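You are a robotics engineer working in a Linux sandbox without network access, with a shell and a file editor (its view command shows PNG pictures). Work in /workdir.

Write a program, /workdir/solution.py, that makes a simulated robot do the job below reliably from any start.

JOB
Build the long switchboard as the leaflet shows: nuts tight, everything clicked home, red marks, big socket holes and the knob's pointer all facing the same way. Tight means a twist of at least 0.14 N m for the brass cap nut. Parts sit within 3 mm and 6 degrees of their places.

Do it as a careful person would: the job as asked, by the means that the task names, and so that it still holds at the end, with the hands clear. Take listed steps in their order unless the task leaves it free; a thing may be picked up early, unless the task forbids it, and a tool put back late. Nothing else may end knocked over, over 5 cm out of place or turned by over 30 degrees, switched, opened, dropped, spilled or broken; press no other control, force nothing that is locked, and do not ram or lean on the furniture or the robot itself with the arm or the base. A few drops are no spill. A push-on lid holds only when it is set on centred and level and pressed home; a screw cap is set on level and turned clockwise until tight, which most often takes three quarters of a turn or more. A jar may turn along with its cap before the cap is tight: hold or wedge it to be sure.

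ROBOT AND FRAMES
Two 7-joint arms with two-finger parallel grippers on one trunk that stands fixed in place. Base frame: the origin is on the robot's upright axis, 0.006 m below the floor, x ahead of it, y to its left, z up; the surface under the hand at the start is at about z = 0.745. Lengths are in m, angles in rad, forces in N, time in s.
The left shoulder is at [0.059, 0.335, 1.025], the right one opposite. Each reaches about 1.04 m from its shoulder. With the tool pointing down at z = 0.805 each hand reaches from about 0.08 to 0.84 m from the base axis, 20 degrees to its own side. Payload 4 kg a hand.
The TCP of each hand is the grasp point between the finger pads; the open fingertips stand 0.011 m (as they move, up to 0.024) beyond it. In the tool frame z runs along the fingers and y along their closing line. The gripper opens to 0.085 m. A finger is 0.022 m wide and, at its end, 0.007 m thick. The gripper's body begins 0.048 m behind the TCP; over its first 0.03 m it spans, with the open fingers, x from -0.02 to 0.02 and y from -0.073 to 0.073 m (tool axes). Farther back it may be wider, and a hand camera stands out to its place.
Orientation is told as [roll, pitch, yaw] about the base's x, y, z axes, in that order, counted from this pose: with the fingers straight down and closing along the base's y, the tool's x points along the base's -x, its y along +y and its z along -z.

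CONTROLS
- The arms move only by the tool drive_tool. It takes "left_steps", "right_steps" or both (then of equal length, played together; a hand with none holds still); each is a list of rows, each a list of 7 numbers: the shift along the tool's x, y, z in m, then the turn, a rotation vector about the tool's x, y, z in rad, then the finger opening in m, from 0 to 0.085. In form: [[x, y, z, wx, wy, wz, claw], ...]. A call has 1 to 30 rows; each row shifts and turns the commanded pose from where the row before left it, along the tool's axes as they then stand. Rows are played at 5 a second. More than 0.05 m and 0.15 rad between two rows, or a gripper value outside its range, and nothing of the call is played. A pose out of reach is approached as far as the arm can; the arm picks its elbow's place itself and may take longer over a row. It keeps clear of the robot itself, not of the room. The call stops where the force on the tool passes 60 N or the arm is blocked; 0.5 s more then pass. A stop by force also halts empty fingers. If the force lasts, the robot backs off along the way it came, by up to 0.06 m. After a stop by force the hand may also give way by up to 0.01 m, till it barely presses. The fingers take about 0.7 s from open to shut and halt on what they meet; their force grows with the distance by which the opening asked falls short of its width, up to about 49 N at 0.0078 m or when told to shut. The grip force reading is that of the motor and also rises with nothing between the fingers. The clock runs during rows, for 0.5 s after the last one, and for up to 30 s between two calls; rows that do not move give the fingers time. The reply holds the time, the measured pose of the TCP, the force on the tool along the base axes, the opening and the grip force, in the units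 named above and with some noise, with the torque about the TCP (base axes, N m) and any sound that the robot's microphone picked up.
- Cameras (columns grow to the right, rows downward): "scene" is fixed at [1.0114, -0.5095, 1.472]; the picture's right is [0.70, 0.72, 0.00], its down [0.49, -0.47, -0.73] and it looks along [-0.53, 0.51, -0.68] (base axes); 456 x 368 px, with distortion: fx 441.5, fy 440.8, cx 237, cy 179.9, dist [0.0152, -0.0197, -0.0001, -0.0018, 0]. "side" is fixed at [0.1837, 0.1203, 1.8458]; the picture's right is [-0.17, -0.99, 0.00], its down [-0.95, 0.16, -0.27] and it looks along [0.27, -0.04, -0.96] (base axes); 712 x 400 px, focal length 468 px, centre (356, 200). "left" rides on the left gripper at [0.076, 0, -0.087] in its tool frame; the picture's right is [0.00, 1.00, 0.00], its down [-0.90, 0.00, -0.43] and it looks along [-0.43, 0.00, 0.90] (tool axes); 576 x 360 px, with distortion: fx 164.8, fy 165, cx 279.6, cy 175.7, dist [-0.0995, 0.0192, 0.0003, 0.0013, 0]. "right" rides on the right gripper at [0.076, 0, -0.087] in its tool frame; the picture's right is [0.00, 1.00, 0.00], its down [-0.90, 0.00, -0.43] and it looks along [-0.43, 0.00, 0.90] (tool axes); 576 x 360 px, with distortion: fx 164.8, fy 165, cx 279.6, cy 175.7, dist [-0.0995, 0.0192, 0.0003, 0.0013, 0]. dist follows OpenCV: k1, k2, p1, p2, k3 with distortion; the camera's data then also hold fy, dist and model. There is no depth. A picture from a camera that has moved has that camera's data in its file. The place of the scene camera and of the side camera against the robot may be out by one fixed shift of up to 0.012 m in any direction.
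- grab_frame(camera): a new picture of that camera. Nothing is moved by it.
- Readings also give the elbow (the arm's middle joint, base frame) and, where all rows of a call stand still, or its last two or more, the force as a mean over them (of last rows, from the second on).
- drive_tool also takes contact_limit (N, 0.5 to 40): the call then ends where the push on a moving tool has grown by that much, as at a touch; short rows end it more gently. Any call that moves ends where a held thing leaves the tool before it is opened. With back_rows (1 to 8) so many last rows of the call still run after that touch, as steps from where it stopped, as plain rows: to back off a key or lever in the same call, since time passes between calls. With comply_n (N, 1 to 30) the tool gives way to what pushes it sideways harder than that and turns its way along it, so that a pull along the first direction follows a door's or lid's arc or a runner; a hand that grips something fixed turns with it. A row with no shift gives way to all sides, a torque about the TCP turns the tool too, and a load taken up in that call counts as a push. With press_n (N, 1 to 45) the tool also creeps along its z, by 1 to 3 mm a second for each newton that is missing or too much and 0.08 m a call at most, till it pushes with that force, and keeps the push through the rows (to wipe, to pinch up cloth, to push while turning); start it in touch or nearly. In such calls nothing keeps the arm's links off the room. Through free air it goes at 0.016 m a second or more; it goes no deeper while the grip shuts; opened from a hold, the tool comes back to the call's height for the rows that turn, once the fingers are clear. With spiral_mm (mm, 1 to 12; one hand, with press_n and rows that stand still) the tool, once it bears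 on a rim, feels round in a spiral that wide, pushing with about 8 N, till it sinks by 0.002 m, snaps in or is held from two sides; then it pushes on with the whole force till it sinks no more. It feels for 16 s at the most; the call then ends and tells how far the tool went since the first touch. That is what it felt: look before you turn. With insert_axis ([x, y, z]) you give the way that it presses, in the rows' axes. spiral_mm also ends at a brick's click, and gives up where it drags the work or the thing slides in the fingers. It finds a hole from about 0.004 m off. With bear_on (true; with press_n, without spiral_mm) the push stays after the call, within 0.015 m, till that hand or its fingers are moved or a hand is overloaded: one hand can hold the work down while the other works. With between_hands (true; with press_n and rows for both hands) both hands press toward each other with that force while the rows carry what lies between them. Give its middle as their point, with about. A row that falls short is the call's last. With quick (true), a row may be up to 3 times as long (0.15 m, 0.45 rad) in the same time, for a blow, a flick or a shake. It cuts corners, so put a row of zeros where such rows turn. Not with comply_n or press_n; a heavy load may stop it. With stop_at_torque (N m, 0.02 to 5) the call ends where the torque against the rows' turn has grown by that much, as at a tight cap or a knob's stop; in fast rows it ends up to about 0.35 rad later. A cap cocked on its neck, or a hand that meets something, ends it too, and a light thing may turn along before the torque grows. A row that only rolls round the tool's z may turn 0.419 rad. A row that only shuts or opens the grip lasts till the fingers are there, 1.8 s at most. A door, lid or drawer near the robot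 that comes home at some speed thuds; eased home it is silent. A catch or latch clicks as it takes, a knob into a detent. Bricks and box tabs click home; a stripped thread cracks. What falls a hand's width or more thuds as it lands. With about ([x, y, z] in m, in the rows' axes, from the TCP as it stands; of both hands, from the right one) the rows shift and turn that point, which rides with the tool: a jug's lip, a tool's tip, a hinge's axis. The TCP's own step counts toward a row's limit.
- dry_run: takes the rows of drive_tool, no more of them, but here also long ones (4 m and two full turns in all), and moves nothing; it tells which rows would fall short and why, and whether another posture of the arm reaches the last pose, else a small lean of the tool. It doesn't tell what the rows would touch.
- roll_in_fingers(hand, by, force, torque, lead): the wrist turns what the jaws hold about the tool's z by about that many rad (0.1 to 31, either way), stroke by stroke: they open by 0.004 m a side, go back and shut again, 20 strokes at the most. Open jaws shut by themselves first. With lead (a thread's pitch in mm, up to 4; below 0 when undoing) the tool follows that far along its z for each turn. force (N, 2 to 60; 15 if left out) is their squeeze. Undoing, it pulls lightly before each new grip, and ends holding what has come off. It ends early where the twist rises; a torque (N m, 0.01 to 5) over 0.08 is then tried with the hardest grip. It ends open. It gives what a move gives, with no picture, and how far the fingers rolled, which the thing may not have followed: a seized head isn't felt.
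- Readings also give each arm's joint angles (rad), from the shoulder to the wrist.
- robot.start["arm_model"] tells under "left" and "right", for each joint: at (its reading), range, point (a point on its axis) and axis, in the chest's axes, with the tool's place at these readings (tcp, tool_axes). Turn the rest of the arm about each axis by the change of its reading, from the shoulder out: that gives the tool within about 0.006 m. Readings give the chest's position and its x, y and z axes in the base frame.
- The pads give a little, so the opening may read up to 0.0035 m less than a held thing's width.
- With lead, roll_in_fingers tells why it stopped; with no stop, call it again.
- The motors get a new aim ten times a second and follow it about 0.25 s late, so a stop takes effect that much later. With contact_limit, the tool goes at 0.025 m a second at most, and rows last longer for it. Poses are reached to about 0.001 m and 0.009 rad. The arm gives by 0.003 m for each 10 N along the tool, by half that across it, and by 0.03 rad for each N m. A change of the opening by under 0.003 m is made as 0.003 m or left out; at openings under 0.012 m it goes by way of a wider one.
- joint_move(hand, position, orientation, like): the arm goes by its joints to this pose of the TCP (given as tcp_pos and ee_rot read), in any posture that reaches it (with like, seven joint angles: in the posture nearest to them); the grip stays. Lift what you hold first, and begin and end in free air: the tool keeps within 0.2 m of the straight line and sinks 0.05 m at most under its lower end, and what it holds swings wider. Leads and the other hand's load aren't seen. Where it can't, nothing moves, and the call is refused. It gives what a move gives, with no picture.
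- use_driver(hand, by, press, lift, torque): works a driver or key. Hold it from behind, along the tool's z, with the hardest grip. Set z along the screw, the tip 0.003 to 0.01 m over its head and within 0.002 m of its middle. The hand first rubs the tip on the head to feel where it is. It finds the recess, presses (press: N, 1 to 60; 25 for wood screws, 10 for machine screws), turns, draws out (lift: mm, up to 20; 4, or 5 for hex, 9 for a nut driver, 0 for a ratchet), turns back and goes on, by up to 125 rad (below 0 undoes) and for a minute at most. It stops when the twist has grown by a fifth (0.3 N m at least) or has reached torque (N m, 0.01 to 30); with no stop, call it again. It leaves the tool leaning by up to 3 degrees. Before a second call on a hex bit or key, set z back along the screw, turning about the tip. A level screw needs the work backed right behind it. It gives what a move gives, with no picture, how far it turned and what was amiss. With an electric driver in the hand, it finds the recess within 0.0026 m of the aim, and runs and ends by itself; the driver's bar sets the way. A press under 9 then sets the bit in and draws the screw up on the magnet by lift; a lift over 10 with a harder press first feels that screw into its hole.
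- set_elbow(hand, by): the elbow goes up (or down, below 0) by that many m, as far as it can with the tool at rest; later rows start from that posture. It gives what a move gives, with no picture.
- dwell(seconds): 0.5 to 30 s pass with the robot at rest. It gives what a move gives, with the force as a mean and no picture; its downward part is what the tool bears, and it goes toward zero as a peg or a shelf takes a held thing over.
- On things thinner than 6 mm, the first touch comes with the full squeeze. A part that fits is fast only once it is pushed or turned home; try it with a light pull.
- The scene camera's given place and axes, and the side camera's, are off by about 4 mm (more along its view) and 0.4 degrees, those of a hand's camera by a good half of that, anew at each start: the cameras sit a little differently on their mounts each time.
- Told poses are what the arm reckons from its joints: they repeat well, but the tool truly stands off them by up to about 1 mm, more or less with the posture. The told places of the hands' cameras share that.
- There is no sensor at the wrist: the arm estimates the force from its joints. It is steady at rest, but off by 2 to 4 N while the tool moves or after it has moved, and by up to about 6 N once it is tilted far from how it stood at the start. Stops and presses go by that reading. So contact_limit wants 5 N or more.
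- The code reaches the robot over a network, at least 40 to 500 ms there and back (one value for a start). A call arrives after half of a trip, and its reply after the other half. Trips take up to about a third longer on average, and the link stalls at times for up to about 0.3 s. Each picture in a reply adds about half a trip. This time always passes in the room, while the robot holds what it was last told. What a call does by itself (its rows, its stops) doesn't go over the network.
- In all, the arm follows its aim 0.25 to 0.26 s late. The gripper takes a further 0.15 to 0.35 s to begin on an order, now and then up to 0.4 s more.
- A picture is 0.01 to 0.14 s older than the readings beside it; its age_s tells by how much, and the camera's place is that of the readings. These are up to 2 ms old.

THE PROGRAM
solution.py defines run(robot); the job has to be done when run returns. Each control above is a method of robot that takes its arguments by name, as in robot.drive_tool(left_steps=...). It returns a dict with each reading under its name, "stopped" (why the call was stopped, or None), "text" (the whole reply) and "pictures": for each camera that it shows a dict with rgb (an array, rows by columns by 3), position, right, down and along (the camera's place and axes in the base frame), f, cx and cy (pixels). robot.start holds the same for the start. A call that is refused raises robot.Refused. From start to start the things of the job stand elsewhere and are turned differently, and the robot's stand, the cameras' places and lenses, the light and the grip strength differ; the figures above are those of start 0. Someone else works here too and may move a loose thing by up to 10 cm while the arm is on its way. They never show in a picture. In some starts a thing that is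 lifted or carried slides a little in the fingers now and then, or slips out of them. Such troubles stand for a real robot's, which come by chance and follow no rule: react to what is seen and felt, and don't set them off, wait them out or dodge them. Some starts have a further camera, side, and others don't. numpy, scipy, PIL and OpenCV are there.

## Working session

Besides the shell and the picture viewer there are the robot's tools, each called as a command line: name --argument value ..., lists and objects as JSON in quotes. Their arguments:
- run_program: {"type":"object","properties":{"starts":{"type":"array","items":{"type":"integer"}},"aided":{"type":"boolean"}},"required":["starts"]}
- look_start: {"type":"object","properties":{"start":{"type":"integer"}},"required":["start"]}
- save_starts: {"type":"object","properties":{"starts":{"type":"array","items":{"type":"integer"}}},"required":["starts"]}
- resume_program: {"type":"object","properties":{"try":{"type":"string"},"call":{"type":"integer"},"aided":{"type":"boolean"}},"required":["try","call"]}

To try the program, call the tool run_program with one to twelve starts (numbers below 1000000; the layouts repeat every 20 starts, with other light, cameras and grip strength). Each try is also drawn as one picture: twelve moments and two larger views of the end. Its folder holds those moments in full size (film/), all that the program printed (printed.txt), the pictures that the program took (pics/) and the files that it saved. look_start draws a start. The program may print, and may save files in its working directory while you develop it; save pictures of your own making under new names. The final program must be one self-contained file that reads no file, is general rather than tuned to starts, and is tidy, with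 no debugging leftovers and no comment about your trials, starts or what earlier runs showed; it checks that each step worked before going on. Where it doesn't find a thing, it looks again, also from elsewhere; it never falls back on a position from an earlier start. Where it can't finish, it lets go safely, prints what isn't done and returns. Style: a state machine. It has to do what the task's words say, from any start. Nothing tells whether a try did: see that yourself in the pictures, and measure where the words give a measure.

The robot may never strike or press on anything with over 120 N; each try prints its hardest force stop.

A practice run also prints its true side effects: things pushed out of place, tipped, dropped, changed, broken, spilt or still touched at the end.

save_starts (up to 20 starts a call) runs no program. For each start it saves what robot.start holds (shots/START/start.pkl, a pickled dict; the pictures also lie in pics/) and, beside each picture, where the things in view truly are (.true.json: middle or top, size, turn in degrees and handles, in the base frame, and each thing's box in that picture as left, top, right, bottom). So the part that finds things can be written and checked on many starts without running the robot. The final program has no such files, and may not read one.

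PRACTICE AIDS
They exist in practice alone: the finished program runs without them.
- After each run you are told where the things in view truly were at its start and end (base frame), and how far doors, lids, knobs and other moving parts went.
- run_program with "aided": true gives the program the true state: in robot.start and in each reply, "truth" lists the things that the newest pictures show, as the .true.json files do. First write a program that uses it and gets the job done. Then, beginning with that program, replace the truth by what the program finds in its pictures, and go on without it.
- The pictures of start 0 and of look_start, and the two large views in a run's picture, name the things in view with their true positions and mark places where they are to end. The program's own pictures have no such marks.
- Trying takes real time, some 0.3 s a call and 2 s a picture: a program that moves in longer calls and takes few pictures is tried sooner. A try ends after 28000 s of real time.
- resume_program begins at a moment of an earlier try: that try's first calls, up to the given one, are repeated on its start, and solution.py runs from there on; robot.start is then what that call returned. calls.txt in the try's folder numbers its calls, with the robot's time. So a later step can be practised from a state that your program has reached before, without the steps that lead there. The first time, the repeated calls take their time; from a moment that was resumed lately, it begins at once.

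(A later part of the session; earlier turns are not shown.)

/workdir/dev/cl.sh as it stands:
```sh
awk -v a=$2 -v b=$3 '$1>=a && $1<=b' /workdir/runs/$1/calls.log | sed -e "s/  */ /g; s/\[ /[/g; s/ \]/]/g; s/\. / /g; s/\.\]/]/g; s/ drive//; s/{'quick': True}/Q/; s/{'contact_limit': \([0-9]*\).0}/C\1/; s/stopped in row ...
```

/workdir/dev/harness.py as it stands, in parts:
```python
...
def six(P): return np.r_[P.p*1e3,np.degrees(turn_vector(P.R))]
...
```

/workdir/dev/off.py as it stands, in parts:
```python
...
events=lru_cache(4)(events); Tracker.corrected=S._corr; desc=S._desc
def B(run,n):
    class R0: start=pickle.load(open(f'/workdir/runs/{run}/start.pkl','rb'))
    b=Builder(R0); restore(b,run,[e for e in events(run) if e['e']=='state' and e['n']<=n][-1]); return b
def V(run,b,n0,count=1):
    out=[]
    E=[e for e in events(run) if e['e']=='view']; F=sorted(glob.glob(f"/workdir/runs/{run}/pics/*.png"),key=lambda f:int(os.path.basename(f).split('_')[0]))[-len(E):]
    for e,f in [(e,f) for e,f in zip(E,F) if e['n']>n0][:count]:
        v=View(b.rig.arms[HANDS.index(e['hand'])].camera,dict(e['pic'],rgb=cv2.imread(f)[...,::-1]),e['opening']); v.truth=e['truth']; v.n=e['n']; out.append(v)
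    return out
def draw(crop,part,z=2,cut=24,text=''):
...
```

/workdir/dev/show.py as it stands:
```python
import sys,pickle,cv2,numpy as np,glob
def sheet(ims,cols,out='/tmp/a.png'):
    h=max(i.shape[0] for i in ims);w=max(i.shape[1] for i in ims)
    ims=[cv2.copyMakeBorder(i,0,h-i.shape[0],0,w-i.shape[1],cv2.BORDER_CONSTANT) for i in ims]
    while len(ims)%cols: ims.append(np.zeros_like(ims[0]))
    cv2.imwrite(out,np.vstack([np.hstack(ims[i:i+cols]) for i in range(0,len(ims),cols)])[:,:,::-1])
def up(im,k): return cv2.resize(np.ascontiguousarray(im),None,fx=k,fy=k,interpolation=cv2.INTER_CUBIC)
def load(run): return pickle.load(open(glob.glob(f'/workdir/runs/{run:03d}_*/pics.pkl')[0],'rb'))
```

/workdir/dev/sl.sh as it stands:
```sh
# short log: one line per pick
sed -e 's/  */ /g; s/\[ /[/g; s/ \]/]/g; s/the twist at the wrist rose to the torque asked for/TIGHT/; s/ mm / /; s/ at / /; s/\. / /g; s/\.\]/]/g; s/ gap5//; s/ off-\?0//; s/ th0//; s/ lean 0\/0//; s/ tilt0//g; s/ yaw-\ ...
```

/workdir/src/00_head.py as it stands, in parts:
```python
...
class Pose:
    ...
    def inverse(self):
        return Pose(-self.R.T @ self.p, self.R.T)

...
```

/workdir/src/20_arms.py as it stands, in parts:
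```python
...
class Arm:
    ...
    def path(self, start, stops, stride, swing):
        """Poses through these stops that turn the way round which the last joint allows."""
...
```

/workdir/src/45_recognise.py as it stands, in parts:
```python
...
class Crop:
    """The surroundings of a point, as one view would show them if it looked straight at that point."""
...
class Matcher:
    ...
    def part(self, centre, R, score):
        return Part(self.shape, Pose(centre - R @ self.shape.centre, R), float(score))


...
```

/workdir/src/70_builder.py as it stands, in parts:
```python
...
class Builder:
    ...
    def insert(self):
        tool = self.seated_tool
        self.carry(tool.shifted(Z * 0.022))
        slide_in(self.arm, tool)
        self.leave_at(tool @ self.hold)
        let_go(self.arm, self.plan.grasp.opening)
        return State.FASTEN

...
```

```bash
cd /workdir && cut -c1-210 runs/019_start2/log.txt | head -130
```

```text
   touch 0.6
   touch -1.2
@3 56s CALIBRATE k1.017 missing 14 cpu 1 
@37 83s SURVEY k1.017 missing 0 cpu 14 
@68 108s plate at +0 mm [   0. -110.  -30.] t1 sc0 r FIT c4 w78 gap4 off0 d6 th0 lean 1/0 <[-1.4 -0.7 -0.2] yaw0 tilt0>
@94 150s nut at +163 mm [316.  92. -52.] t0 sc457 r FIT c2 w19 gap5 off0 d2 th0 lean 0/0 <[-0.5 -0.1  0.9] yaw115 tilt0>
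   track [-1.6 -0.3 -2.  -0.1  0.3  0. ] sc 425 before <[-1.  -0.   0.5] yaw113 tilt0> after <[-2.6 -0.4 -1.5] yaw113 tilt0>
   feel short 7.9
    driv 3 stopped in row 5 (right hand): it sank and bears again, or is held from two sides; the commanded pose is now the measured one []
   touch 3.5
    roll   [('fingers rolled', 17.453)]
    roll  the twist at the wrist rose to the torque asked for [('fingers rolled', 17.558)]
   touch -1.5
   touch -1.1
@144 369s nut at -163 mm [254.  95. -52.] t0 sc462 r FIT c4 w19 gap5 off0 d2 th0 lean 0/0 <[-1.5 -0.2 -0.1] yaw-153 tilt0>
   track [-1.   0.5 -1.9  0.   0.  -0. ] sc 370 before <[-1.1  0.  -0.5] yaw-152 tilt1> after <[-2.1 -0.7 -2.3] yaw-152 tilt1>
   feel short 7.4
    driv 3 stopped in row 5 (right hand): it sank and bears again, or is held from two sides; the commanded pose is now the measured one []
   touch 2.8
    roll   [('fingers rolled', 16.406)]
    roll   [('fingers rolled', 15.708)]
    roll  the twist at the wrist rose to the torque asked for [('fingers rolled', 2.74)]
   touch -1.7
   touch -1.3
@201 619s socket at -34 mm [406.  46. -34.] t0 sc2381 r FIT c2 w56 gap5 off0 d4 th0 lean 0/0 <[-0.4  0.3 -0.8] yaw0 tilt3>
   track [-0.2  0.  -0.2  0.  -3.4 -0. ] sc 931 before <[-1.  -0.  -0.7] yaw-0 tilt4> after <[-1.  -0.5 -0.8] yaw-0 tilt4>
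   feel short 0.6
   touch 0.9
   heard snap 25
@237 671s socket at +56 mm [229.   2. -32.] t0 sc2494 r FIT c4 w56 gap5 off0 d4 th0 lean 0/0 <[-0.4  0.6 -0.9] yaw0 tilt0>
   track [ 0.3  0.  -2.7 -0.  -1.9 -0. ] sc 1068 before <[-1.2 -1.2  0.2] yaw0 tilt0> after <[-1.1 -1.8 -2.5] yaw0 tilt0>
   touch 0.7
   heard snap 25
@273 725s switch at -90 mm [-270.   92.  -40.] t4 sc1583 l FIT c1 w56 gap5 off0 d4 th0 lean 4/0 <[ 0.9 -0.4 -0.4] yaw0 tilt0>
   track [-1.4  0.  -1.7 -0.  -2.6  0. ] sc 108 before <[-0.5 -0.5 -0.5] yaw-0 tilt4> after <[-0.6  0.4 -2.3] yaw-0 tilt4>
   feel short 13.3
    driv 3 stopped in row 5 (left hand): it sank and bears again, or is held from two sides; the commanded pose is now the measured one []
   touch 0.7
   heard snap 25
@312 783s switch at -68 mm [-337.   82.  -40.] t0 sc1570 l FIT c2 w56 gap5 off0 d4 th0 lean 0/0 <[ 0.5  0.4 -0.5] yaw0 tilt0>
   track [-0.6 -0.  -2.1  0.   3.3  0. ] sc 616 before <[-0.2  0.5 -1.1] yaw-0 tilt0> after <[-0.2  1.6 -3.3] yaw-0 tilt0>
   feel short 12.4
    driv 3 stopped in row 5 (left hand): it sank and bears again, or is held from two sides; the commanded pose is now the measured one []
   touch 0.9
   heard snap 25
@347 844s switch at +0 mm [-454.  -12.  -39.] t0 sc1578 l FIT c3 w56 gap5 off0 d4 th0 lean 0/0 <[-0.2 -1.5 -0.7] yaw0 tilt0>
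   track [-0.6  0.  -2.3  0.   0.9 -0. ] sc 453 before <[ 0.4 -0.3 -0.2] yaw-0 tilt0> after <[ 0.4  0.4 -2.4] yaw-0 tilt0>
   touch 1.0
   heard snap 25
@383 898s switch at +22 mm [-280.   -2.  -26.] t0 sc1581 l FIT c5 w56 gap5 off0 d2 th0 lean 0/0 <[-0.3 -0.4 -0.5] yaw0 tilt0>
   track [-0.7  0.  -2.4 -0.   1.3  0. ] sc 381 before <[-0.3  0.5 -0.9] yaw-0 tilt0> after <[-0.4  1.4 -3.3] yaw-0 tilt0>
   feel short 13.6
    driv 3 stopped in row 5 (left hand): it sank and bears again, or is held from two sides; the commanded pose is now the measured one []
    driv 5 stopped in row 5 (left hand): it sank and bears again, or is held from two sides; the commanded pose is now the measured one []
   touch 1.5
   heard snap 25
@425 968s switch at +90 mm [-387.   -2.  -25.] t0 sc1584 l FIT c6 w56 gap5 off0 d2 th0 lean 0/0 <[-0.7 -0.2 -0.4] yaw0 tilt0>
   track [-2.2  0.  -2.1 -0.   3.3 -0. ] sc 540 before <[-0.5 -1.1 -0.1] yaw-0 tilt1> after <[-0.7  1.6 -2.2] yaw-0 tilt1>
   feel short 14.2
    driv 3 stopped in row 5 (left hand): it sank and bears again, or is held from two sides; the commanded pose is now the measured one []
   touch 2.5
   heard snap 25
@463 1025s holder at -135 mm [-374. -176.  -28.] t5 sc1756 l FIT c1 w56 gap5 off0 d4 th0 lean 5/0 <[-1.4 -0.1 -0.1] yaw180 tilt0>
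   track [ 1.9  0.  -2.1 -0.   6.  -0. ] sc 1139 before <[-0.1 -0.5  0.5] yaw-180 tilt5> after <[-0.2  0.2 -1.5] yaw-180 tilt5>
   feel short 13.6
    driv 3  []
   touch 2.7
   heard snap 25
@502 1095s lamp at -112 mm [-302. -163.  -28.] t0 sc1405 l FIT c1 w56 gap5 off0 d4 th0 lean 0/0 <[ 0.2 -0.6 -0.3] yaw180 tilt0>
   track [-0.2  0.   0.3 -0.   0.2 -0. ] sc 611 before <[-0.  -0.9 -0.8] yaw-180 tilt0> after <[-0.1 -0.6 -0.5] yaw-180 tilt0>
   feel short 5.5
   touch 2.3
   heard snap 25
@537 1148s fan at +124 mm [380. -56. -33.] t0 sc2528 r set c11 w45 gap5 off0 d4 th0 lean 0/0 -> [360. -95.] t0 <[-0.7  0.5 -0.2] yaw-0 tilt0>
@564 1182s fan at +124 mm [361. -94. -33.] t0 sc2774 r FIT c1 w56 gap5 off0 d4 th0 lean 0/0 <[-0.3  0.5 -0.1] yaw0 tilt0>
   track [ 0.1 -0.  -0.5 -0.  -0.2  0. ] sc 1110 before <[-0.9 -0.1  0.1] yaw0 tilt0> after <[-0.9 -0.2 -0.4] yaw0 tilt0>
   feel short 1.5
   touch 1.9
   heard snap 35
@600 1232s knob at +124 mm [281. -88. -39.] t0 sc695 r FIT c2 w26 gap5 off0 d4 th0 lean 0/0 <[-0.7 -0.1 -0. ] yaw0 tilt0>
   track [-1.8 -0.9 -0.1  2.  -4.   0. ] sc -69 before <[-0.3 -0.5 -1.1] yaw0 tilt0> after <[-1.1  0.7 -1.3] yaw0 tilt0>
   track [-0.1  0.4 -0.1  0.  -0.   3.3] sc 807 before <[-1.2  0.5 -2.4] yaw0 tilt0> after <[-0.8  0.6 -2.6] yaw4 tilt0>
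   touch 0.5
   heard snap 25
@635 1285s carrier at -135 mm [ 146. -202.  -51.] t90 sc913 r set c31 w28 gap5 off-6 d2 th90 lean 1/1 -> [ 352. -114.] t90 <[-1.  -1.   0.5] yaw90 tilt90>
@661 1320s carrier at -135 mm [ 360. -125.  -40.] t90 sc886 r set c25 w32 gap5 off-6 d2 th52 lean 38/52 -> [360. -95.] t0 <[-0.4  0.4  0.8] yaw16 tilt90>
@686 1355s carrier at -135 mm [361. -95. -34.] t0 sc536 r FIT c2 w32 gap5 off0 d4 th0 lean 0/0 <[ 0.   0.3 -0.3] yaw180 tilt0>
   track [-2.   0.  -2.5  0.   0.  -0. ] sc 769 before <[-1.3 -0.4 -1.1] yaw-180 tilt0> after <[-1.2 -2.3 -3.6] yaw-180 tilt0>
   feel short 10.6
    driv 3 stopped in row 5 (right hand): it sank and bears again, or is held from two sides; the commanded pose is now the measured one []
   touch 2.2
   heard snap 25
@722 1402s FINISH k1.017 missing 0 cpu 42 
```

```bash
cd /workdir && sh dev/sl.sh 019_start18 | cut -c1-520 | head -60; echo; sh dev/sl.sh 019_start0 | cut -c1-420 | grep -v 'out of reach' | head -40
```

```text
 touch 0.8|touch 0.3
@3 58s CALIBRATE k0.951 missing 14 cpu 1 
@39 85s SURVEY k0.951 missing 0 cpu 15 
@69 109s plate +0 [-0 -110 -29] t1 sc0 r FIT c3 w73 d6 lean 1/0 <[-0.1 -0 0.1]>
@96 154s nut +163 [313 56 -38] sc450 r FIT c0 w18 d4 lean 0/1 <[-0.8 0.1 0.4] yaw88>|track [-1.3 -0.7 -3 0 -0 -0] sc 416 <[-0.7 -0.5 1] yaw87 tilt1>|fs 8.0|spiral 3 sank|touch 4.0|roll 17|roll TIGHT 14|touch 0.4|touch 1.0
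@147 369s nut -163 [263 74 -50] sc404 r set c19 w18 off6 d4 th15 lean 15/15 -> [300 -95] <[-0.5 0.3 0.2] yaw1>|fs 2.9
@173 405s nut -163 [300 -94 -38] sc438 r FIT c2 w18 d4 lean 0/1 <[-0.8 0.1 0.3] yaw-51>|track [-1.4 0.2 -3.2 -0 -0.2 -0] sc 292 <[-1.3 -0.2 0.9] yaw-62 tilt1>|fs 6.4|touch 2.8|roll the grip shut on nothing 3|roll 15|roll the grip shut on nothing 5|roll the grip shut on nothing 7|roll the grip shut on nothing 11|roll the grip shut on nothing 8|!! FASTEN @202 it did not get tight
@227 810s nut -163 !! not found
@238 823s nut -163 [-151 34 13] t90 sc321 r set c26 w18 d2 th53 lean 38/30 -> [300 -128] t22 <[-0.6 0.1 0.9] yaw1 tilt90>|fs 4.0
@262 861s nut -163 [300 -122 -37] sc439 r FIT c2 w18 d4 lean 0/1 <[-1 0 0.3] yaw102>|track [-0.9 -0.5 -2 -0.1 0.3 -0] sc 273 <[-1.3 -0 0.3] yaw102 tilt1>|fs 7.2|touch -4.1|!! FASTEN @290 it is not on its stud
@296 911s nut -163 !! not found
@308 937s SURVEY k0.951 missing 0 cpu 30 |!! CHOOSE @337 there is no way to take it
@339 978s SURVEY k0.951 missing 0 cpu 38 
@370 998s socket -34 [231 -1 -30] sc2794 r FIT c3 w52 d4 lean 0/1 <[-0.4 0.8 -0.4]>|track [-0.8 0 1.5 -0 1 -0] sc 479 <[-0.6 0.4 -0.6] yaw-0 tilt1>|fs 2.7|touch 1.8|snap 25
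@405 1047s socket +56 [416 -79 -32] sc2782 r FIT c2 w52 d4 th8 lean 7/7 <[-0.4 0.6 -0.7]>|track [-1.5 0 -5 -0 -9.5 -0] sc 768 <[-0.5 1.3 4.7] yaw-0 tilt5>|fs 3.3|touch 2.9|snap 25
@439 1100s switch -90 [-368 103 -42] sc1583 l FIT c2 w52 d4 <[0.1 -0.3 -1.3] yaw1>|track [-0.1 0 -0.4 -0 -0.6 -0] sc 65 <[0 0.4 -1.6] yaw1 tilt1>|touch 1.0|snap 25
@475 1153s switch -68 [-226 1 -28] sc1462 l FIT c2 w52 d4 <[0.4 0.2 -0.7]>|track [-0.7 0 -3.6 -0 1.7 -0] sc 83 <[-0.1 -1.1 1.7] yaw-0 tilt1>|fs 12.3|spiral 3 sank|touch 1.1|snap 25
@512 1213s switch +0 [-388 1 -28] sc1514 l FIT c5 w52 d4 <[-0.2 0.4 -1]>|track [-3.1 0 -1.4 0 -11.9 0] sc -243 <[-0.5 -0.1 -1.1] yaw-0 tilt1>|fs 7.6|spiral 3 sank|spiral 5 sank|touch 1.0|snap 25
@551 1278s switch +22 [-292 66 -30] sc1583 l FIT c6 w52 gap2 d4 <[0.2 -0.7 -1.6]>|track [-2.3 -0 -2.7 0 -10.7 -0] sc -213 <[-0.4 0 0.2]>|fs 16.2|spiral 3 sank|spiral 5 sank|!! INSERT @575 it did not enter its seat
@589 1359s SURVEY k0.951 missing 0 cpu 52 ['nut -163 mm']
@619 1377s switch +22 [-321 -153 -29] sc1335 l set c19 w21 d4 th8 lean 8/7 -> [0 -125] <[-0.1 0.2 -1.4] yaw0 tilt3>|fs 2.7
@644 1418s switch +22 [-1 -126 -30] sc1372 r FIT c3 w52 d4 <[-0.1 -0.1 -1.7] yaw1>|track [0.7 0 -1.8 -0 -2.6 0] sc -80 <[-0.5 -0 -1.4] yaw1 tilt1>|fs 11.9|spiral 3 sank|touch 0.8|snap 25
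@682 1474s switch +90 [-308 88 -40] t76 sc1082 l set c19 w52 off-6 d4 th38 lean 39/38 -> [0 -125] <[-1 -2 -0.1] yaw175 tilt77>
@708 1518s switch +90 [1 -125 -30] sc1310 r FIT c3 w52 d4 <[-0.7 -0.5 -1.7]>|track [-3.1 0 -4.5 -0 -27.3 0] sc -373 <[-0.9 -0.6 -0.6]>|!! ALIGN @728 it slid too far in the fingers|fs 2.6
@737 1561s switch +90 [2 -126 -30] sc1195 r FIT c3 w52 d4 <[-0.4 -0.4 -1.8]>|track [-3.3 0 -1 0 -11.5 0] sc -319 <[-1 0.2 -1.6] yaw-0 tilt1>|fs 13.3|spiral 3 sank|spiral 5 sank|!! INSERT @761 it did not enter its seat|fs 2.1
@775 1628s switch +90 [2 -125 -30] sc1364 r FIT c3 w52 d4 <[-1 -0.5 -1.8]>|track [-2.8 0 -1.2 0 -11 0] sc -352 <[-1 0 -1.3]>|fs 3.6|touch 3.2|snap 25
@809 1677s holder -135 [-494 -6 -42] sc1710 l FIT c1 w52 d4 <[-0.6 0.2 -0.4]>|track [-0.1 0 -0.4 -0 1.6 0] sc 587 <[0.1 -0 -0.7]>|fs 16.7|spiral 3 sank|spiral 5|touch 4.3|snap 25
@848 1753s lamp -112 [-478 -66 -42] sc1535 l FIT c1 w52 d4 <[-0.6 0.5 -0.9]>|track [-0.1 0 -3.2 0 -0.3 0] sc 391 <[-0.3 0.6 2.1]>|fs 16.0|spiral 3 sank|spiral 5 sank|touch 4.4|snap 25
@888 1819s fan +124 [430 97 -43] sc2843 r FIT c1 w52 d4 <[-0.8 1.3 -0.8] yaw1>|track [-0.1 0 -0.1 0 -0.5 0] sc 314 <[-0.9 -0 -0.7] yaw1>|fs 15.8|spiral 3 sank|spiral 5 sank|!! INSERT @911 it did not enter its seat
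@925 1881s fan +124 [429 98 -43] sc2846 r FIT c1 w52 d4 <[-0.5 1.1 -0.7] yaw1>|track [-0.1 0 -0.4 0 -0.8 0] sc 303 <[-1.3 -0.3 -0.9] yaw-0 tilt1>|fs 15.7|spiral 3 sank|spiral 5|touch 3.8|snap 25
@965 1955s knob +124 [353 41 -38] sc686 r FIT c3 w24 off6 d4 <[-0.7 1 -1.1] yaw1>|track [-1.2 0.2 -0.1 -0.9 -5.7 0] sc -54 <[-1.2 0.1 -0.9] yaw1>|fs 11.1|spiral 3 sank|spiral 5 sank|track [-0.9 -1 0.3 0 0.1 10.2] sc 828 <[0.5 0.7 -2.6] yaw-3>|track [-0.2 0.4 0.6 0 0 2.4] sc 819 <[-0.5 0.7 -2.6] yaw6>|touch 2.2|snap 25
@1013 2040s carrier -135 [59 -182 -38] t90 sc882 r set c25 w30 off6 d2 th45 lean 45/45 -> [300 -95] <[-1.4 -0.9 -0.3] yaw-90 tilt90>
@1038 2080s carrier -135 [301 -95 -32] sc660 r FIT c2 w30 d4 <[-1 -0.1 -0.6]>|track [-1.2 0 -1.6 -0 0.2 -0] sc 843 <[-1.4 -0.2 -1.1] yaw1>|fs 11.3|spiral 3 sank|touch 3.7|snap 35
@1075 2124s FINISH k0.951 missing 0 cpu 75 ['nut -163 mm']|

 touch 0.6|touch -1.4
@3 71s CALIBRATE k0.996 missing 14 cpu 1 
@39 109s SURVEY k0.996 missing 0 cpu 14 
@68 133s plate +0 [0 -109 -28] t1 sc0 l FIT c4 w76 gap4 d6 lean 1/0 <[1.2 -1.3 0.9]>|!! FASTEN @89 it does not lie flat on the box
@95 178s plate +0 [1 1 3] t2 sc0 l FIT c11 w76 gap4 d6 lean 2/0 <[1.3 -0.9 0.3]>
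@119 233s nut +163 [273 -101 -39] sc384 r FIT c0 w18 d4 lean 0/1 <[-0.6 -0.7 0.4] yaw56>|track [-1.7 -0.3 -1.5 0 -0.1 -0] sc 398 <[0.4 -0.9 0.4] yaw58 tilt2>|fs 7.3|spiral 3|touch 3.5|roll 17|roll 17|roll TIGHT 3|touch -1.3|touch -0.2
@174 508s nut -163 [365 -180 -39] sc351 r set c13 w18 d4 -> [0 -125] <[-1.1 -0.9 0.6] yaw71>|fs 4.1
@201 552s nut -163 [1 -126 -37] sc428 l FIT c1 w18 d4 lean 0/1 <[0.2 -0.3 0.3] yaw36>|track [-1.1 1.1 -2.8 0.1 0.1 0] sc 422 <[0.4 -1.2 0.1] yaw35 tilt1>|fs 8.2|spiral 3 sank|touch 5.6|roll 14|roll 17|roll TIGHT 6|touch 0.9|touch 1.2
@256 822s socket -34 [230 1 -30] sc2746 r FIT c3 w55 d4 lean 0/1 <[0.5 -0.2 0.1]>|track [0.9 0 -2.2 -0 -0.6 0] sc 578 <[0.5 -0.9 0] yaw0 tilt1>|touch 0.3|snap 25
@566 1272s switch +90 !! not found
@572 1289s holder -135 [-468 -122 -41] sc1625 l FIT c1 w55 d4 lean 0/1 <[0.5 1.4 -1.1]>|track [0.2 0 -0.3 0 1 0] sc 1010 <[1.2 0.2 -1] yaw-0 tilt1>|touch 1.5|snap 25
@605 1350s lamp -112 [-404 -58 -27] sc1396 l FIT c7 w55 d2 lean 0/1 <[2.6 0.5 -0.2] yaw-0 tilt3>|!! PICK @617 the fingers closed to 40 instead of 55 mm
@628 1385s lamp -112 [-403 -58 -27] sc1445 l FIT c7 w55 d2 lean 0/1 <[2.3 -0.3 -0.3] yaw-1 tilt3>|!! PICK @639 the fingers closed to 40 instead of 55 mm
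@649 1424s lamp -112 [-404 -59 -27] sc1428 l set c13 w22 d4 -> [-60 -95] <[1 0.6 -0.6] yaw-180 tilt3>|fs 4.3
@675 1470s lamp -112 [-60 -96 -29] sc1365 l FIT c5 w55 d2 lean 0/1 <[0.4 0.1 -1.2] yaw-180>|track [-0.9 -0 -1.7 -0 -0.2 0] sc 35 <[0.2 0.3 -1.1] yaw180 tilt1>|touch 1.4|snap 25
@713 1532s fan +124 [439 -126 -39] t22 sc2499 r FIT c2 w55 d4 lean 22/1 <[-0.6 -0.7 -0.3] yaw-1 tilt23>|!! ALIGN @733 it slipped out of the fingers
@737 1567s fan +124 [450 -116 -45] sc2607 r FIT c1 w55 d4 lean 0/1 <[-0.5 -0.9 -0.9] yaw-1>|track [-0.2 -0 0.1 0 -0.7 -0] sc -551 <[-0.7 -0.8 -1] yaw-0 tilt1>|fs 14.9|spiral 3 sank|touch 1.7|snap 25
@773 1634s knob +124 [272 -216 -50] sc811 r FIT c1 w26 d4 lean 0/1 <[-0.5 -1 0.2] yaw2>|track [4.3 4.3 -1.7 -26.9 26.9 -0] sc -135 <[-0.6 0.1 -1.2] yaw2 tilt1>|!! ALIGN @792 it slid too far in the fingers|fs 1.1
@801 1687s knob +124 [272 -216 -50] sc827 r FIT c2 w26 off-6 d4 lean 0/1 <[-0.6 -1 0.3]>|track [2.7 2.7 -1.2 -20.8 20.8 0] sc -56 <[-0.4 -0.4 0.3] yaw1 tilt1>|!! ALIGN @821 it slid too far in the fingers|fs 1.9
@831 1740s knob +124 [273 -216 -50] sc813 r FIT c2 w26 off-6 d4 lean 0/1 <[-0.3 -0.8 0.3] yaw2>|track [3.5 3.5 -1.3 -24.2 24.2 0] sc -109 <[0 0.4 0.2] yaw2 tilt1>|!! ALIGN @850 it slid too far in the fingers|fs 1.9
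@860 1792s knob +124 [274 -216 -50] sc801 r FIT c2 w26 off-6 d4 lean 0/1 <[-0.5 -0.6 0.2] yaw2>|track [2.7 2.7 -0.9 -19 19 0] sc -116 <[-0.9 0.4 -1] yaw1 tilt1>|!! ALIGN @878 it slid too far in the fingers|fs 1.4
@888 1844s knob +124 [274 -216 -50] sc800 r FIT c2 w26 off-6 d4 lean 0/1 <[-0.7 -1.1 0.1] yaw1>|track [2.5 2.5 -1.1 -19.1 19.1 0] sc -80 <[-0.4 -0.6 -0.2] yaw2 tilt1>|!! ALIGN @906 it slid too far in the fingers|fs 1.9
@916 1898s knob +124 [275 -216 -49] sc795 r FIT c4 w26 off-6 d4 lean 0/1 <[-0.1 -0.5 0.3] yaw2>|track [1.8 3.5 -1.1 -24.9 12.7 0] sc -134 <[-0.6 -0.2 0.5] yaw2 tilt1>|!! ALIGN @936 it slid too far in the fingers|fs 2.0
@946 1952s knob +124 [275 -216 -49] sc816 r FIT c4 w26 off-6 d4 lean 0/1 <[-0.3 -1.1 0.4] yaw1>|track [1.9 3.8 -0.5 -24.7 12.6 -0] sc -109 <[-0.7 -0.5 0.1] yaw1 tilt1>|!! ALIGN @964 it slid too far in the fingers|fs 6.2
@974 2005s knob +124 [275 -216 -49] sc809 r FIT c4 w26 off-6 d4 lean 0/1 <[-0.6 -1.2 0.3]>|track [1.8 3.4 -0.8 -23.8 12.1 0] sc -117 <[-0.1 -0.1 -0.7] yaw0 tilt1>|!! ALIGN @992 it slid too far in the fingers
@1002 2062s carrier -135 [-62 -207 -49] t90 sc932 r set c34 w25 off-6 d4 th90 lean 3/3 -> [363 -112] t90 <[0.1 -2.1 0.1] yaw89 tilt90>
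@1029 2110s carrier -135 [361 -125 -39] t90 sc841 r set c24 w31 off-6 d2 th52 lean 38/52 -> [0 -125] <[-1.2 -1.2 -0.2] yaw-31 tilt90>|fs 4.2
@1054 2158s carrier -135 [-1 -122 -32] sc664 l FIT c2 w14 d0 lean 0/1 <[0.3 -1.7 -1.5]>|track [0 -2 -2.7 1.7 0 0] sc 574 <[-0 -0.8 -1.8] yaw1 tilt1>|fs 11.5|spiral 3 sank|touch 3.0|snap 35
@1094 2216s FINISH k0.996 missing 0 cpu 54 ['switch -90 mm', 'switch at -68 mm', 'switch at +0 mm', 'switch at +22 mm', 'switch at +90 mm', 'knob at +124 mm']|
```

```bash
cd /workdir && sh dev/cl.sh 019_start18 912 920 | cut -c1-200; echo; sh dev/cl.sh 019_start18 949 964 | cut -c1-200; echo;  sh dev/cl.sh 019_start18 989 1013 | cut -c1-200
```

```text
912 1838.9 r 4 [476.3 -141.7 852.4] [0.5 0.5 -89.2] w 0.0525 F [-2.1, 0.0, -0.4] 
913 1840.0 r 2 [476.8 -141.1 836.5] [0.5 0.5 -89.2] w 0.0525 F [-1.3, -0.3, -1.5] 
914 1841.5 r 8 C6 [476.8 -141.1 831.1] [0.5 0.5 -89.2] w 0.0525 F [-1.6, -0.5, 1.8] TOUCH
915 1847.2 r 5 {'press_n': 9, 'spiral_mm': 3} [474.8 -140.6 817.8] [-0.2 0.6 -89] w 0.0525 F [-1.5, -0.5, 1.5] sank
916 1848.2 r 2 [474.9 -140.8 822.8] [-0.2 0.7 -89] w 0.0525 F [-1.3, -1.1, -1.3] 
917 1856.7 r 5 {'press_n': 9, 'spiral_mm': 5} [475.1 -139.1 817.6] [0 -0.1 -88.9] w 0.0525 F [-0.8, -1.1, -0.8] sank
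918 1857.8 r 2 [475.1 -139.2 822.6] [-0.1 -0.1 -89] w 0.0525 F [-1.5, -0.9, -1.5] 
919 1859.2 r 4 [475.1 -139.1 822.6] [-0.1 -0.1 -89] w 0.0525 F [-1.5, -0.9, -1.5] 
920 1860.4 r 2 [474.4 -139.1 861] [0 -0.1 -89] w 0.0525 F [-1.9, -0.4, -2.5] 

949 1901.5 r 2 [371.2 -142.1 854.2] [0.7 -0.5 -89.1] w 0.0525 F [-1.5, -0.1, 0.0] 
951 1903.4 r 4 [476.4 -141.1 853.8] [0.4 0.5 -89.3] w 0.0525 F [-1.6, -0.2, -1.0] 
952 1904.5 r 2 [476.4 -141 836.5] [0.6 0.9 -89.2] w 0.0525 F [-1.8, -0.1, 0.1] 
953 1906.0 r 8 C6 [476.5 -140.6 830.9] [0.6 0.8 -89.2] w 0.0525 F [-2.3, 0.1, 0.9] TOUCH
954 1910.8 r 5 {'press_n': 9, 'spiral_mm': 3} [475.1 -140.2 817.8] [-0.1 0.4 -89.3] w 0.0525 F [-1.5, -0.6, 1.3] sank
955 1911.9 r 2 [474.9 -140.2 822.8] [-0.2 0.5 -89.3] w 0.0525 F [-1.3, -0.6, -2.1] 
956 1929.5 r 5 {'press_n': 9, 'spiral_mm': 5} [474.8 -139.7 817.4] [-0.1 0.2 -88.5] w 0.0525 F [-1.0, -4.3, 6.3] 
957 1930.6 r 2 [475.1 -139.7 819.1] [-0.3 0.4 -88.3] w 0.0525 F [0.6, -2.1, -1.8] 
958 1932.4 r 3 [473.5 -138.5 818.8] [-0.3 0.5 -88.3] w 0.0621 F [-1.4, -1.4, -0.2] 
959 1933.4 r 2 [473.2 -138.2 844.5] [-0.3 0.5 -88.3] w 0.0621 F [-1.7, 0.1, -1.4] 
960 1935.3 r 3 [473.2 -138.1 844.4] [-0.3 0.4 -88.3] w 0.036 F [-1.6, 0.1, -1.4] 
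961 1936.4 r 2 [475.3 -140.9 835.7] [0.3 0.1 -89.1] w 0.036 F [-1.6, -0.4, -0.7] 
962 1938.2 r 7 C6 [476.1 -140.3 825.9] [0.3 0.1 -89.1] w 0.036 F [-1.9, 0.6, 1.1] TOUCH
963 1940.3 r 5 {'press_n': 25} [475.6 -140.3 824.8] [0.2 0 -89] w 0.0345 F [-6.1, -3.5, 25.7] snap 
964 1941.6 r 3 [476 -140.5 824.9] [0.4 0 -89] w 0.036 F [-1.6, 0.3, -0.8] the held thing left the tool; the commanded pose is now the measured one

989 1976.3 r 4 [475.7 -148.8 868.3] [-0.1 -5.9 81.4] w 0.0243 F [-2.5, -0.9, -0.3] 
990 1977.4 r 2 [474.9 -148.4 850] [-0.5 -5.9 81.9] w 0.0243 F [-1.5, -0.2, -0.2] 
991 1979.1 r 7 C6 [475.5 -149 840.5] [-0.4 -5.9 81.8] w 0.0243 F [-1.2, -1.0, 0.9] TOUCH
992 1986.1 r 5 {'press_n': 9, 'spiral_mm': 3} [475.3 -147.5 831.7] [-0.4 -5.5 82] w 0.0243 F [-0.9, -0.7, 1.0] sank
993 1987.2 r 2 [475.6 -147.4 837] [-0.4 -5.5 82] w 0.0243 F [-0.9, -1.2, -2.3] 
994 1996.3 r 5 {'press_n': 9, 'spiral_mm': 5} [473.7 -148.7 830.8] [-1.2 -5.9 82.8] w 0.0243 F [-1.6, -0.4, -0.1] sank
995 1997.5 r 2 [473.3 -148.6 835.3] [-1.2 -5.9 82.7] w 0.0243 F [-2.6, -0.8, -1.6] 
996 1999.3 r 3 [473.4 -148.5 835.4] [-1.2 -5.9 82.8] w 0.0345 F [-2.6, -0.8, -1.6] 
997 2000.3 r 2 [472.6 -150.8 860.8] [-1.2 -5.9 82.8] w 0.0345 F [-1.5, -1.0, -2.5] 
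998 2002.4 r 3 [472.5 -150.8 860.6] [-1.2 -5.9 82.8] w 0.0852 F [-1.6, -0.9, -2.4] 
1000 2004.6 r 3 [472.5 -150.8 860.6] [-1.2 -5.9 82.8] w 0.0345 F [-1.6, -0.9, -2.4] 
1001 2007.5 r 11 C6 [476.3 -147.1 829.9] [-0.4 0 81.5] w 0.0345 F [-1.2, -0.2, -1.3] 
1002 2009.2 r 3 [475.6 -146.8 830] [-0.4 0.1 81.5] w 0.024 F [-2.2, -1.3, 0.6] 
1003 2010.5 r 3 [474.5 -146.5 830] [-0.4 0.1 71.5] w 0.024 F [-1.5, -1.9, -0.4] 
1004 2012.2 r 3 [474.5 -146.5 830] [-0.4 0.1 71.5] w 0.0339 F [-0.9, -1.5, -0.4] 
1005 2013.3 r 2 [474.3 -146.5 855.2] [-0.5 0.1 71.5] w 0.0339 F [-0.7, 0.2, -2.3] 
1006 2015.6 r 3 [474.2 -146.4 855] [-0.4 0.1 71.5] w 0.0849 F [-0.7, 0.3, -2.3] 
1008 2018.2 r 3 [474.2 -146.4 855] [-0.4 0.1 71.5] w 0.0012 F [-0.7, 0.3, -2.4] 
1009 2019.6 r 4 [476.6 -140.2 853.5] [-0.4 0.2 90.6] w 0.0012 F [-2.6, -1.4, -0.7] 
1010 2021.5 r 7 C6 [476.1 -139.3 842.8] [-0.4 0.1 90.6] w 0.0009 F [-1.7, -0.7, 0.3] TOUCH
1011 2023.2 r 5 {'press_n': 25} [476.7 -139.6 840.9] [-0.6 0.1 90.6] w 0.0 F [-8.0, -3.5, 25.4] snap 
1012 2024.5 r 3 [476.4 -139.7 842.1] [-0.6 0.1 90.6] w 0.0012 F [-1.6, 0.0, -0.9] the held thing left the tool; the commanded pose is now the measured one
1013 2025.6 r 2 [476.1 -139.4 857.1] [-0.6 0.1 90.6] w 0.0012 F [-2.1, 0.5, -0.8] 
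```

```bash
cd /workdir && cat > /tmp/q.py <<'E'
import sys; sys.path.insert(0,'/workdir/dev')
from off import *
for run in ('019_start18','019_start2'):
    for e in events(run):
        if e['e']=='view' and e['n']>(900 if '18' in run else 560) and e['truth']:
            T={t['name']:t for t in e['truth']}
            print(e['n'],[(k[-5:],np.round(np.array(T[k]['centre'])*1e3).astype(int).tolist(),T[k]['yaw']) for k in ('fan speed knob','long cover plate','fan speed module') if k in T])
print(T.get('fan speed knob'))
E
python /tmp/q.py | cut -c1-170; ls runs/019_start18; tail -c 1500 runs/019_start18/calls.txt
```

```text
911 [(' knob', [520, -359, 759], 22.0), ('plate', [475, -22, 796], -90.0), ('odule', [376, -138, 834], -90.0)]
930 [(' knob', [520, -359, 759], 22.0), ('plate', [475, -22, 796], -89.0), ('odule', [574, -431, 756], -176.0)]
933 [(' knob', [520, -359, 759], 22.0), ('plate', [475, -22, 796], -89.0), ('odule', [574, -431, 756], -176.0)]
937 [(' knob', [520, -359, 759], 22.0), ('plate', [475, -22, 796], -89.0), ('odule', [574, -431, 756], -176.0)]
950 [(' knob', [520, -359, 759], 22.0), ('plate', [475, -22, 796], -89.0), ('odule', [373, -142, 836], -89.0)]
970 [(' knob', [520, -359, 759], 22.0), ('plate', [475, -21, 796], -89.0), ('odule', [476, -140, 798], -89.0)]
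973 [(' knob', [520, -359, 759], 22.0), ('plate', [475, -21, 796], -89.0), ('odule', [476, -140, 798], -89.0)]
976 [(' knob', [520, -359, 759], 22.0), ('plate', [475, -21, 796], -89.0), ('odule', [476, -140, 798], -89.0)]
988 [(' knob', [373, -141, 848], -90.0), ('plate', [475, -21, 796], -89.0), ('odule', [476, -140, 798], -89.0)]
999 [(' knob', [476, -141, 811], -86.0), ('plate', [475, -23, 796], -89.0), ('odule', [476, -141, 798], -89.0)]
1007 [(' knob', [477, -141, 811], -95.0), ('plate', [475, -23, 796], -89.0), ('odule', [477, -141, 798], -89.0)]
1017 [(' knob', [477, -141, 810], -101.0), ('plate', [475, -23, 796], -89.0), ('odule', [477, -141, 798], -89.0)]
1021 [(' knob', [477, -141, 810], -101.0), ('plate', [475, -23, 796], -89.0), ('odule', [477, -141, 798], -89.0)]
1024 [(' knob', [477, -141, 810], -101.0), ('plate', [475, -23, 796], -89.0), ('odule', [477, -141, 798], -89.0)]
1044 [(' knob', [477, -141, 810], -101.0), ('plate', [475, -23, 796], -89.0), ('odule', [477, -141, 798], -89.0)]
1047 [(' knob', [477, -141, 810], -101.0), ('plate', [475, -23, 796], -89.0), ('odule', [477, -141, 798], -89.0)]
1050 [(' knob', [477, -141, 810], -101.0), ('plate', [475, -23, 796], -89.0), ('odule', [477, -141, 798], -89.0)]
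1061 [(' knob', [477, -141, 810], -101.0), ('plate', [475, -23, 796], -89.0), ('odule', [477, -141, 798], -89.0)]
569 [(' knob', [484, -319, 762], -9.0), ('plate', [553, -26, 802], -86.0), ('odule', [483, -400, 771], -146.0)]
572 [(' knob', [484, -319, 762], -9.0), ('plate', [553, -26, 802], -86.0), ('odule', [483, -400, 771], -146.0)]
575 [(' knob', [484, -319, 762], -9.0), ('plate', [553, -26, 802], -86.0), ('odule', [483, -400, 771], -146.0)]
588 [(' knob', [484, -319, 762], -9.0), ('plate', [553, -26, 802], -86.0), ('odule', [458, -158, 843], -86.0)]
604 [(' knob', [484, -318, 762], -9.0), ('plate', [554, -26, 802], -86.0), ('odule', [563, -152, 804], -86.0)]
607 [(' knob', [484, -318, 762], -9.0), ('plate', [554, -26, 802], -86.0), ('odule', [563, -152, 804], -86.0)]
610 [(' knob', [484, -318, 762], -9.0), ('plate', [554, -26, 802], -86.0), ('odule', [563, -152, 804], -86.0)]
622 [(' knob', [458, -159, 857], -86.0), ('plate', [554, -26, 802], -86.0), ('odule', [563, -152, 804], -86.0)]
629 [(' knob', [563, -152, 819], -86.0), ('plate', [554, -26, 802], -86.0), ('odule', [563, -152, 804], -86.0)]
640 [(' knob', [563, -152, 817], -86.0), ('plate', [554, -26, 802], -86.0), ('odule', [563, -152, 804], -86.0)]
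643 [(' knob', [563, -152, 817], -86.0), ('plate', [554, -26, 802], -86.0), ('odule', [563, -152, 804], -86.0)]
647 [(' knob', [563, -152, 817], -86.0), ('plate', [554, -26, 802], -86.0), ('odule', [563, -152, 804], -86.0)]
666 [(' knob', [563, -152, 817], -86.0), ('plate', [554, -26, 802], -86.0), ('odule', [563, -152, 804], -86.0)]
669 [(' knob', [563, -152, 817], -86.0), ('plate', [554, -26, 802], -86.0), ('odule', [563, -152, 804], -86.0)]
672 [(' knob', [563, -152, 817], -86.0), ('plate', [554, -26, 802], -86.0), ('odule', [563, -152, 804], -86.0)]
691 [(' knob', [563, -152, 817], -86.0), ('plate', [554, -26, 802], -86.0), ('odule', [563, -152, 804], -86.0)]
694 [(' knob', [563, -152, 817], -86.0), ('plate', [554, -26, 802], -86.0), ('odule', [563, -152, 804], -86.0)]
697 [(' knob', [563, -152, 817], -86.0), ('plate', [554, -26, 802], -86.0), ('odule', [563, -152, 804], -86.0)]
709 [(' knob', [563, -152, 817], -86.0), ('plate', [554, -26, 802], -86.0), ('odule', [563, -152, 804], -86.0)]
{'name': 'fan speed knob', 'centre': [0.563, -0.152, 0.817], 'size': [0.026, 0.026, 0.016], 'yaw': -86.0, 'tilt': 0, 'foot_top_z': [0.809, 0.825]}
calls.log
calls.txt
events.pkl
film
film.png
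log.txt
maps.npz
pics
printed.txt
solution.py
start.pkl
frame
1018 2034.5 s drive_tool
1019 2036.0 s drive_tool
1020 2037.1 s drive_tool
1021 2037.3 s grab_frame
1022 2038.8 s drive_tool
1023 2039.8 s drive_tool
1024 2040.0 s grab_frame
1025 2041.3 s dry_run
1026 2043.5 s drive_tool
1027 2045.9 s drive_tool
1028 2047.0 s drive_tool
1029 2049.5 s drive_tool
1030 2050.6 s drive_tool
1031 2052.3 s drive_tool
1032 2053.8 s drive_tool
1033 2054.9 s drive_tool
1034 2060.3 s drive_tool
1035 2061.4 s drive_tool
1036 2063.1 s drive_tool
1037 2065.2 s drive_tool
1038 2066.4 s drive_tool
1039 2067.6 s drive_tool
1040 2068.7 s drive_tool
1041 2071.0 s drive_tool
1042 2073.1 s drive_tool
1043 2074.2 s drive_tool
1044 2074.4 s grab_frame
1045 2076.2 s drive_tool
1046 2077.3 s drive_tool
1047 2077.5 s grab_frame
1048 2078.9 s drive_tool
1049 2080.0 s drive_tool
1050 2080.2 s grab_frame
1051 2081.3 s dry_run
1052 2083.2 s drive_tool
1053 2084.3 s drive_tool
1054 2085.4 s drive_tool
1055 2087.8 s drive_tool
1056 2088.9 s drive_tool
1057 2090.8 s drive_tool
1058 2092.3 s drive_tool
1059 2093.6 s drive_tool
1060 2096.9 s drive_tool
1061 2097.1 s grab_frame
1062 2098.7 s drive_tool
1063 2099.8 s drive_tool
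1064 2101.7 s drive_tool
1065 2104.9 s drive_tool
1066 2105.9 s drive_tool
1067 2107.4 s drive_tool
1068 2108.5 s drive_tool
1069 2110.4 s drive_tool
1070 2111.5 s drive_tool
1071 2113.2 s drive_tool
1072 2114.8 s drive_tool
1073 2116.5 s drive_tool
1074 2118.6 s drive_tool
1075 2119.7 s drive_tool
1076 2121.0 s drive_tool
1077 2123.7 s drive_tool
```

```bash
cd /workdir && sh dev/cl.sh 019_start0 619 629 | cut -c1-200; sh dev/cl.sh 019_start0 84 96 | cut -c1-160; cat > /tmp/q.py <<'E'
import sys; sys.path.insert(0,'/workdir/dev')
from off import *
run='019_start0'
ims=[]
for n in (605,628):
    b=B(run,n+12); vs=V(run,b,n,3)
    for v in vs: ims.append(draw(Crop(b.bench,v,b.plan.part.centre),b.plan.part,3,10))
    print([t for t in vs[-1].truth if 'lamp' in t['name'] or 'board' in t['name']], six(b.bench.box.inverse@b.plan.part.pose))
sheet(ims,3)
E
python /tmp/q.py
```

```text
619 1353.8 l 3 [489 430.3 827.4] [0.1 -0.2 -93] w 0.0653 F [-1.9, 1.3, -0.7] 
620 1355.2 l 2 Q [488.7 415 827.4] [0.1 -0.2 -93.5] w 0.0653 F [-2.3, 2.6, 0.3] 
621 1356.6 l 2 Q [488.7 416 819.5] [0.1 -0.2 -93.5] w 0.0653 F [-2.8, 1.7, 3.0] 
622 1359.5 l 10 C6 [489.4 415.4 792.2] [0 0.1 -93.5] w 0.0656 F [-2.4, 2.4, 5.5] 
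623 1360.9 l 2 [488.4 416 792.6] [0 0.1 -93.5] w 0.0653 F [-0.7, 3.1, -0.1] 
624 1362.3 l 2 [488.3 415.4 794] [0 0.1 -93] w 0.0653 F [-1.3, 3.6, 0.3] 
625 1364.8 l 3 [486.8 416.1 798] [-0.1 0.1 -92.8] w 0.0397 F [-6.5, 3.8, 10.4] 
626 1367.4 l 3 [486.7 415.8 798] [-0.1 0.1 -92.8] w 0.0646 F [-2.1, 1.8, -0.2] 
627 1369.2 l 4 [486.7 415.8 798] [-0.1 0.1 -92.8] w 0.0646 F [-2.2, 1.8, -0.2] 
628 1370.6 l 2 [488.8 414.8 819.5] [0 0.1 -92.8] w 0.0646 F [-2.9, 3.0, 0.1] 
629 1372.0 l 2 [488.1 414.8 827.6] [-0.1 0.1 -92.8] w 0.0646 F [-0.6, 3.7, 0.9] 
85 153.7 l 4 [577.5 18.7 850.3] [-0.8 1.3 94.5] w 0.0762 F [-1.0, 2.1, -1.2] 
86 155.2 l 2 [578 18.2 834.6] [-0.8 1.3 95] w 0.0762 F [-1.8, 1.1, -3.4] 
87 157.9 l 8 C6 [576.5 19 814] [-1.2 1.2 95] w 0.0762 F [-1.3, 2.3, 0.1] 
88 159.9 l 3 [577.6 18.5 813.7] [-1.2 1.2 95] w 0.0851 F [-2.3, 2.2, -0.6] 
89 161.2 l 2 [576.4 18.8 838.7] [-1.2 1.2 95] w 0.0851 F [-2.2, 1.1, -0.1] 
90 165.1 l 14 Q [523.6 79.6 884.5] [0.2 -0.4 -85.5] w 0.0851 F [-2.4, 1.4, 0.4] 
92 168.1 l 3 Q [531.3 -29.4 884.8] [0.2 -0.4 -85.6] w 0.0851 F [-3.2, 1.7, -1.7] 
94 170.6 l 4 [531.2 -29.4 884.6] [0.2 -0.3 -85.6] w 0.0851 F [-3.2, 1.6, -1.7] 
95 172.7 l 2 [531.2 -28.8 909.2] [0.2 -0.3 -85.6] w 0.0851 F [-0.6, 1.8, 0.1] 
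96 174.6 l 3 Q [522.7 79.9 883.7] [0.2 -0.4 -85.6] w 0.0851 F [-3.7, 2.0, -1.0] 
[{'name': 'pilot lamp module', 'centre': [0.486, 0.415, 0.769], 'size': [0.022, 0.055, 0.023], 'yaw': 87.0, 'tilt': 3, 'foot_top_z': [0.756, 0.783]}] [-402.2  -58.1  -21.8    0.4    0.1  172.2]
[{'name': 'pilot lamp module', 'centre': [0.487, 0.415, 0.769], 'size': [0.022, 0.055, 0.023], 'yaw': 88.0, 'tilt': 3, 'foot_top_z': [0.756, 0.783]}] [-401.4  -57.5  -22.     0.4    0.1  173. ]
```

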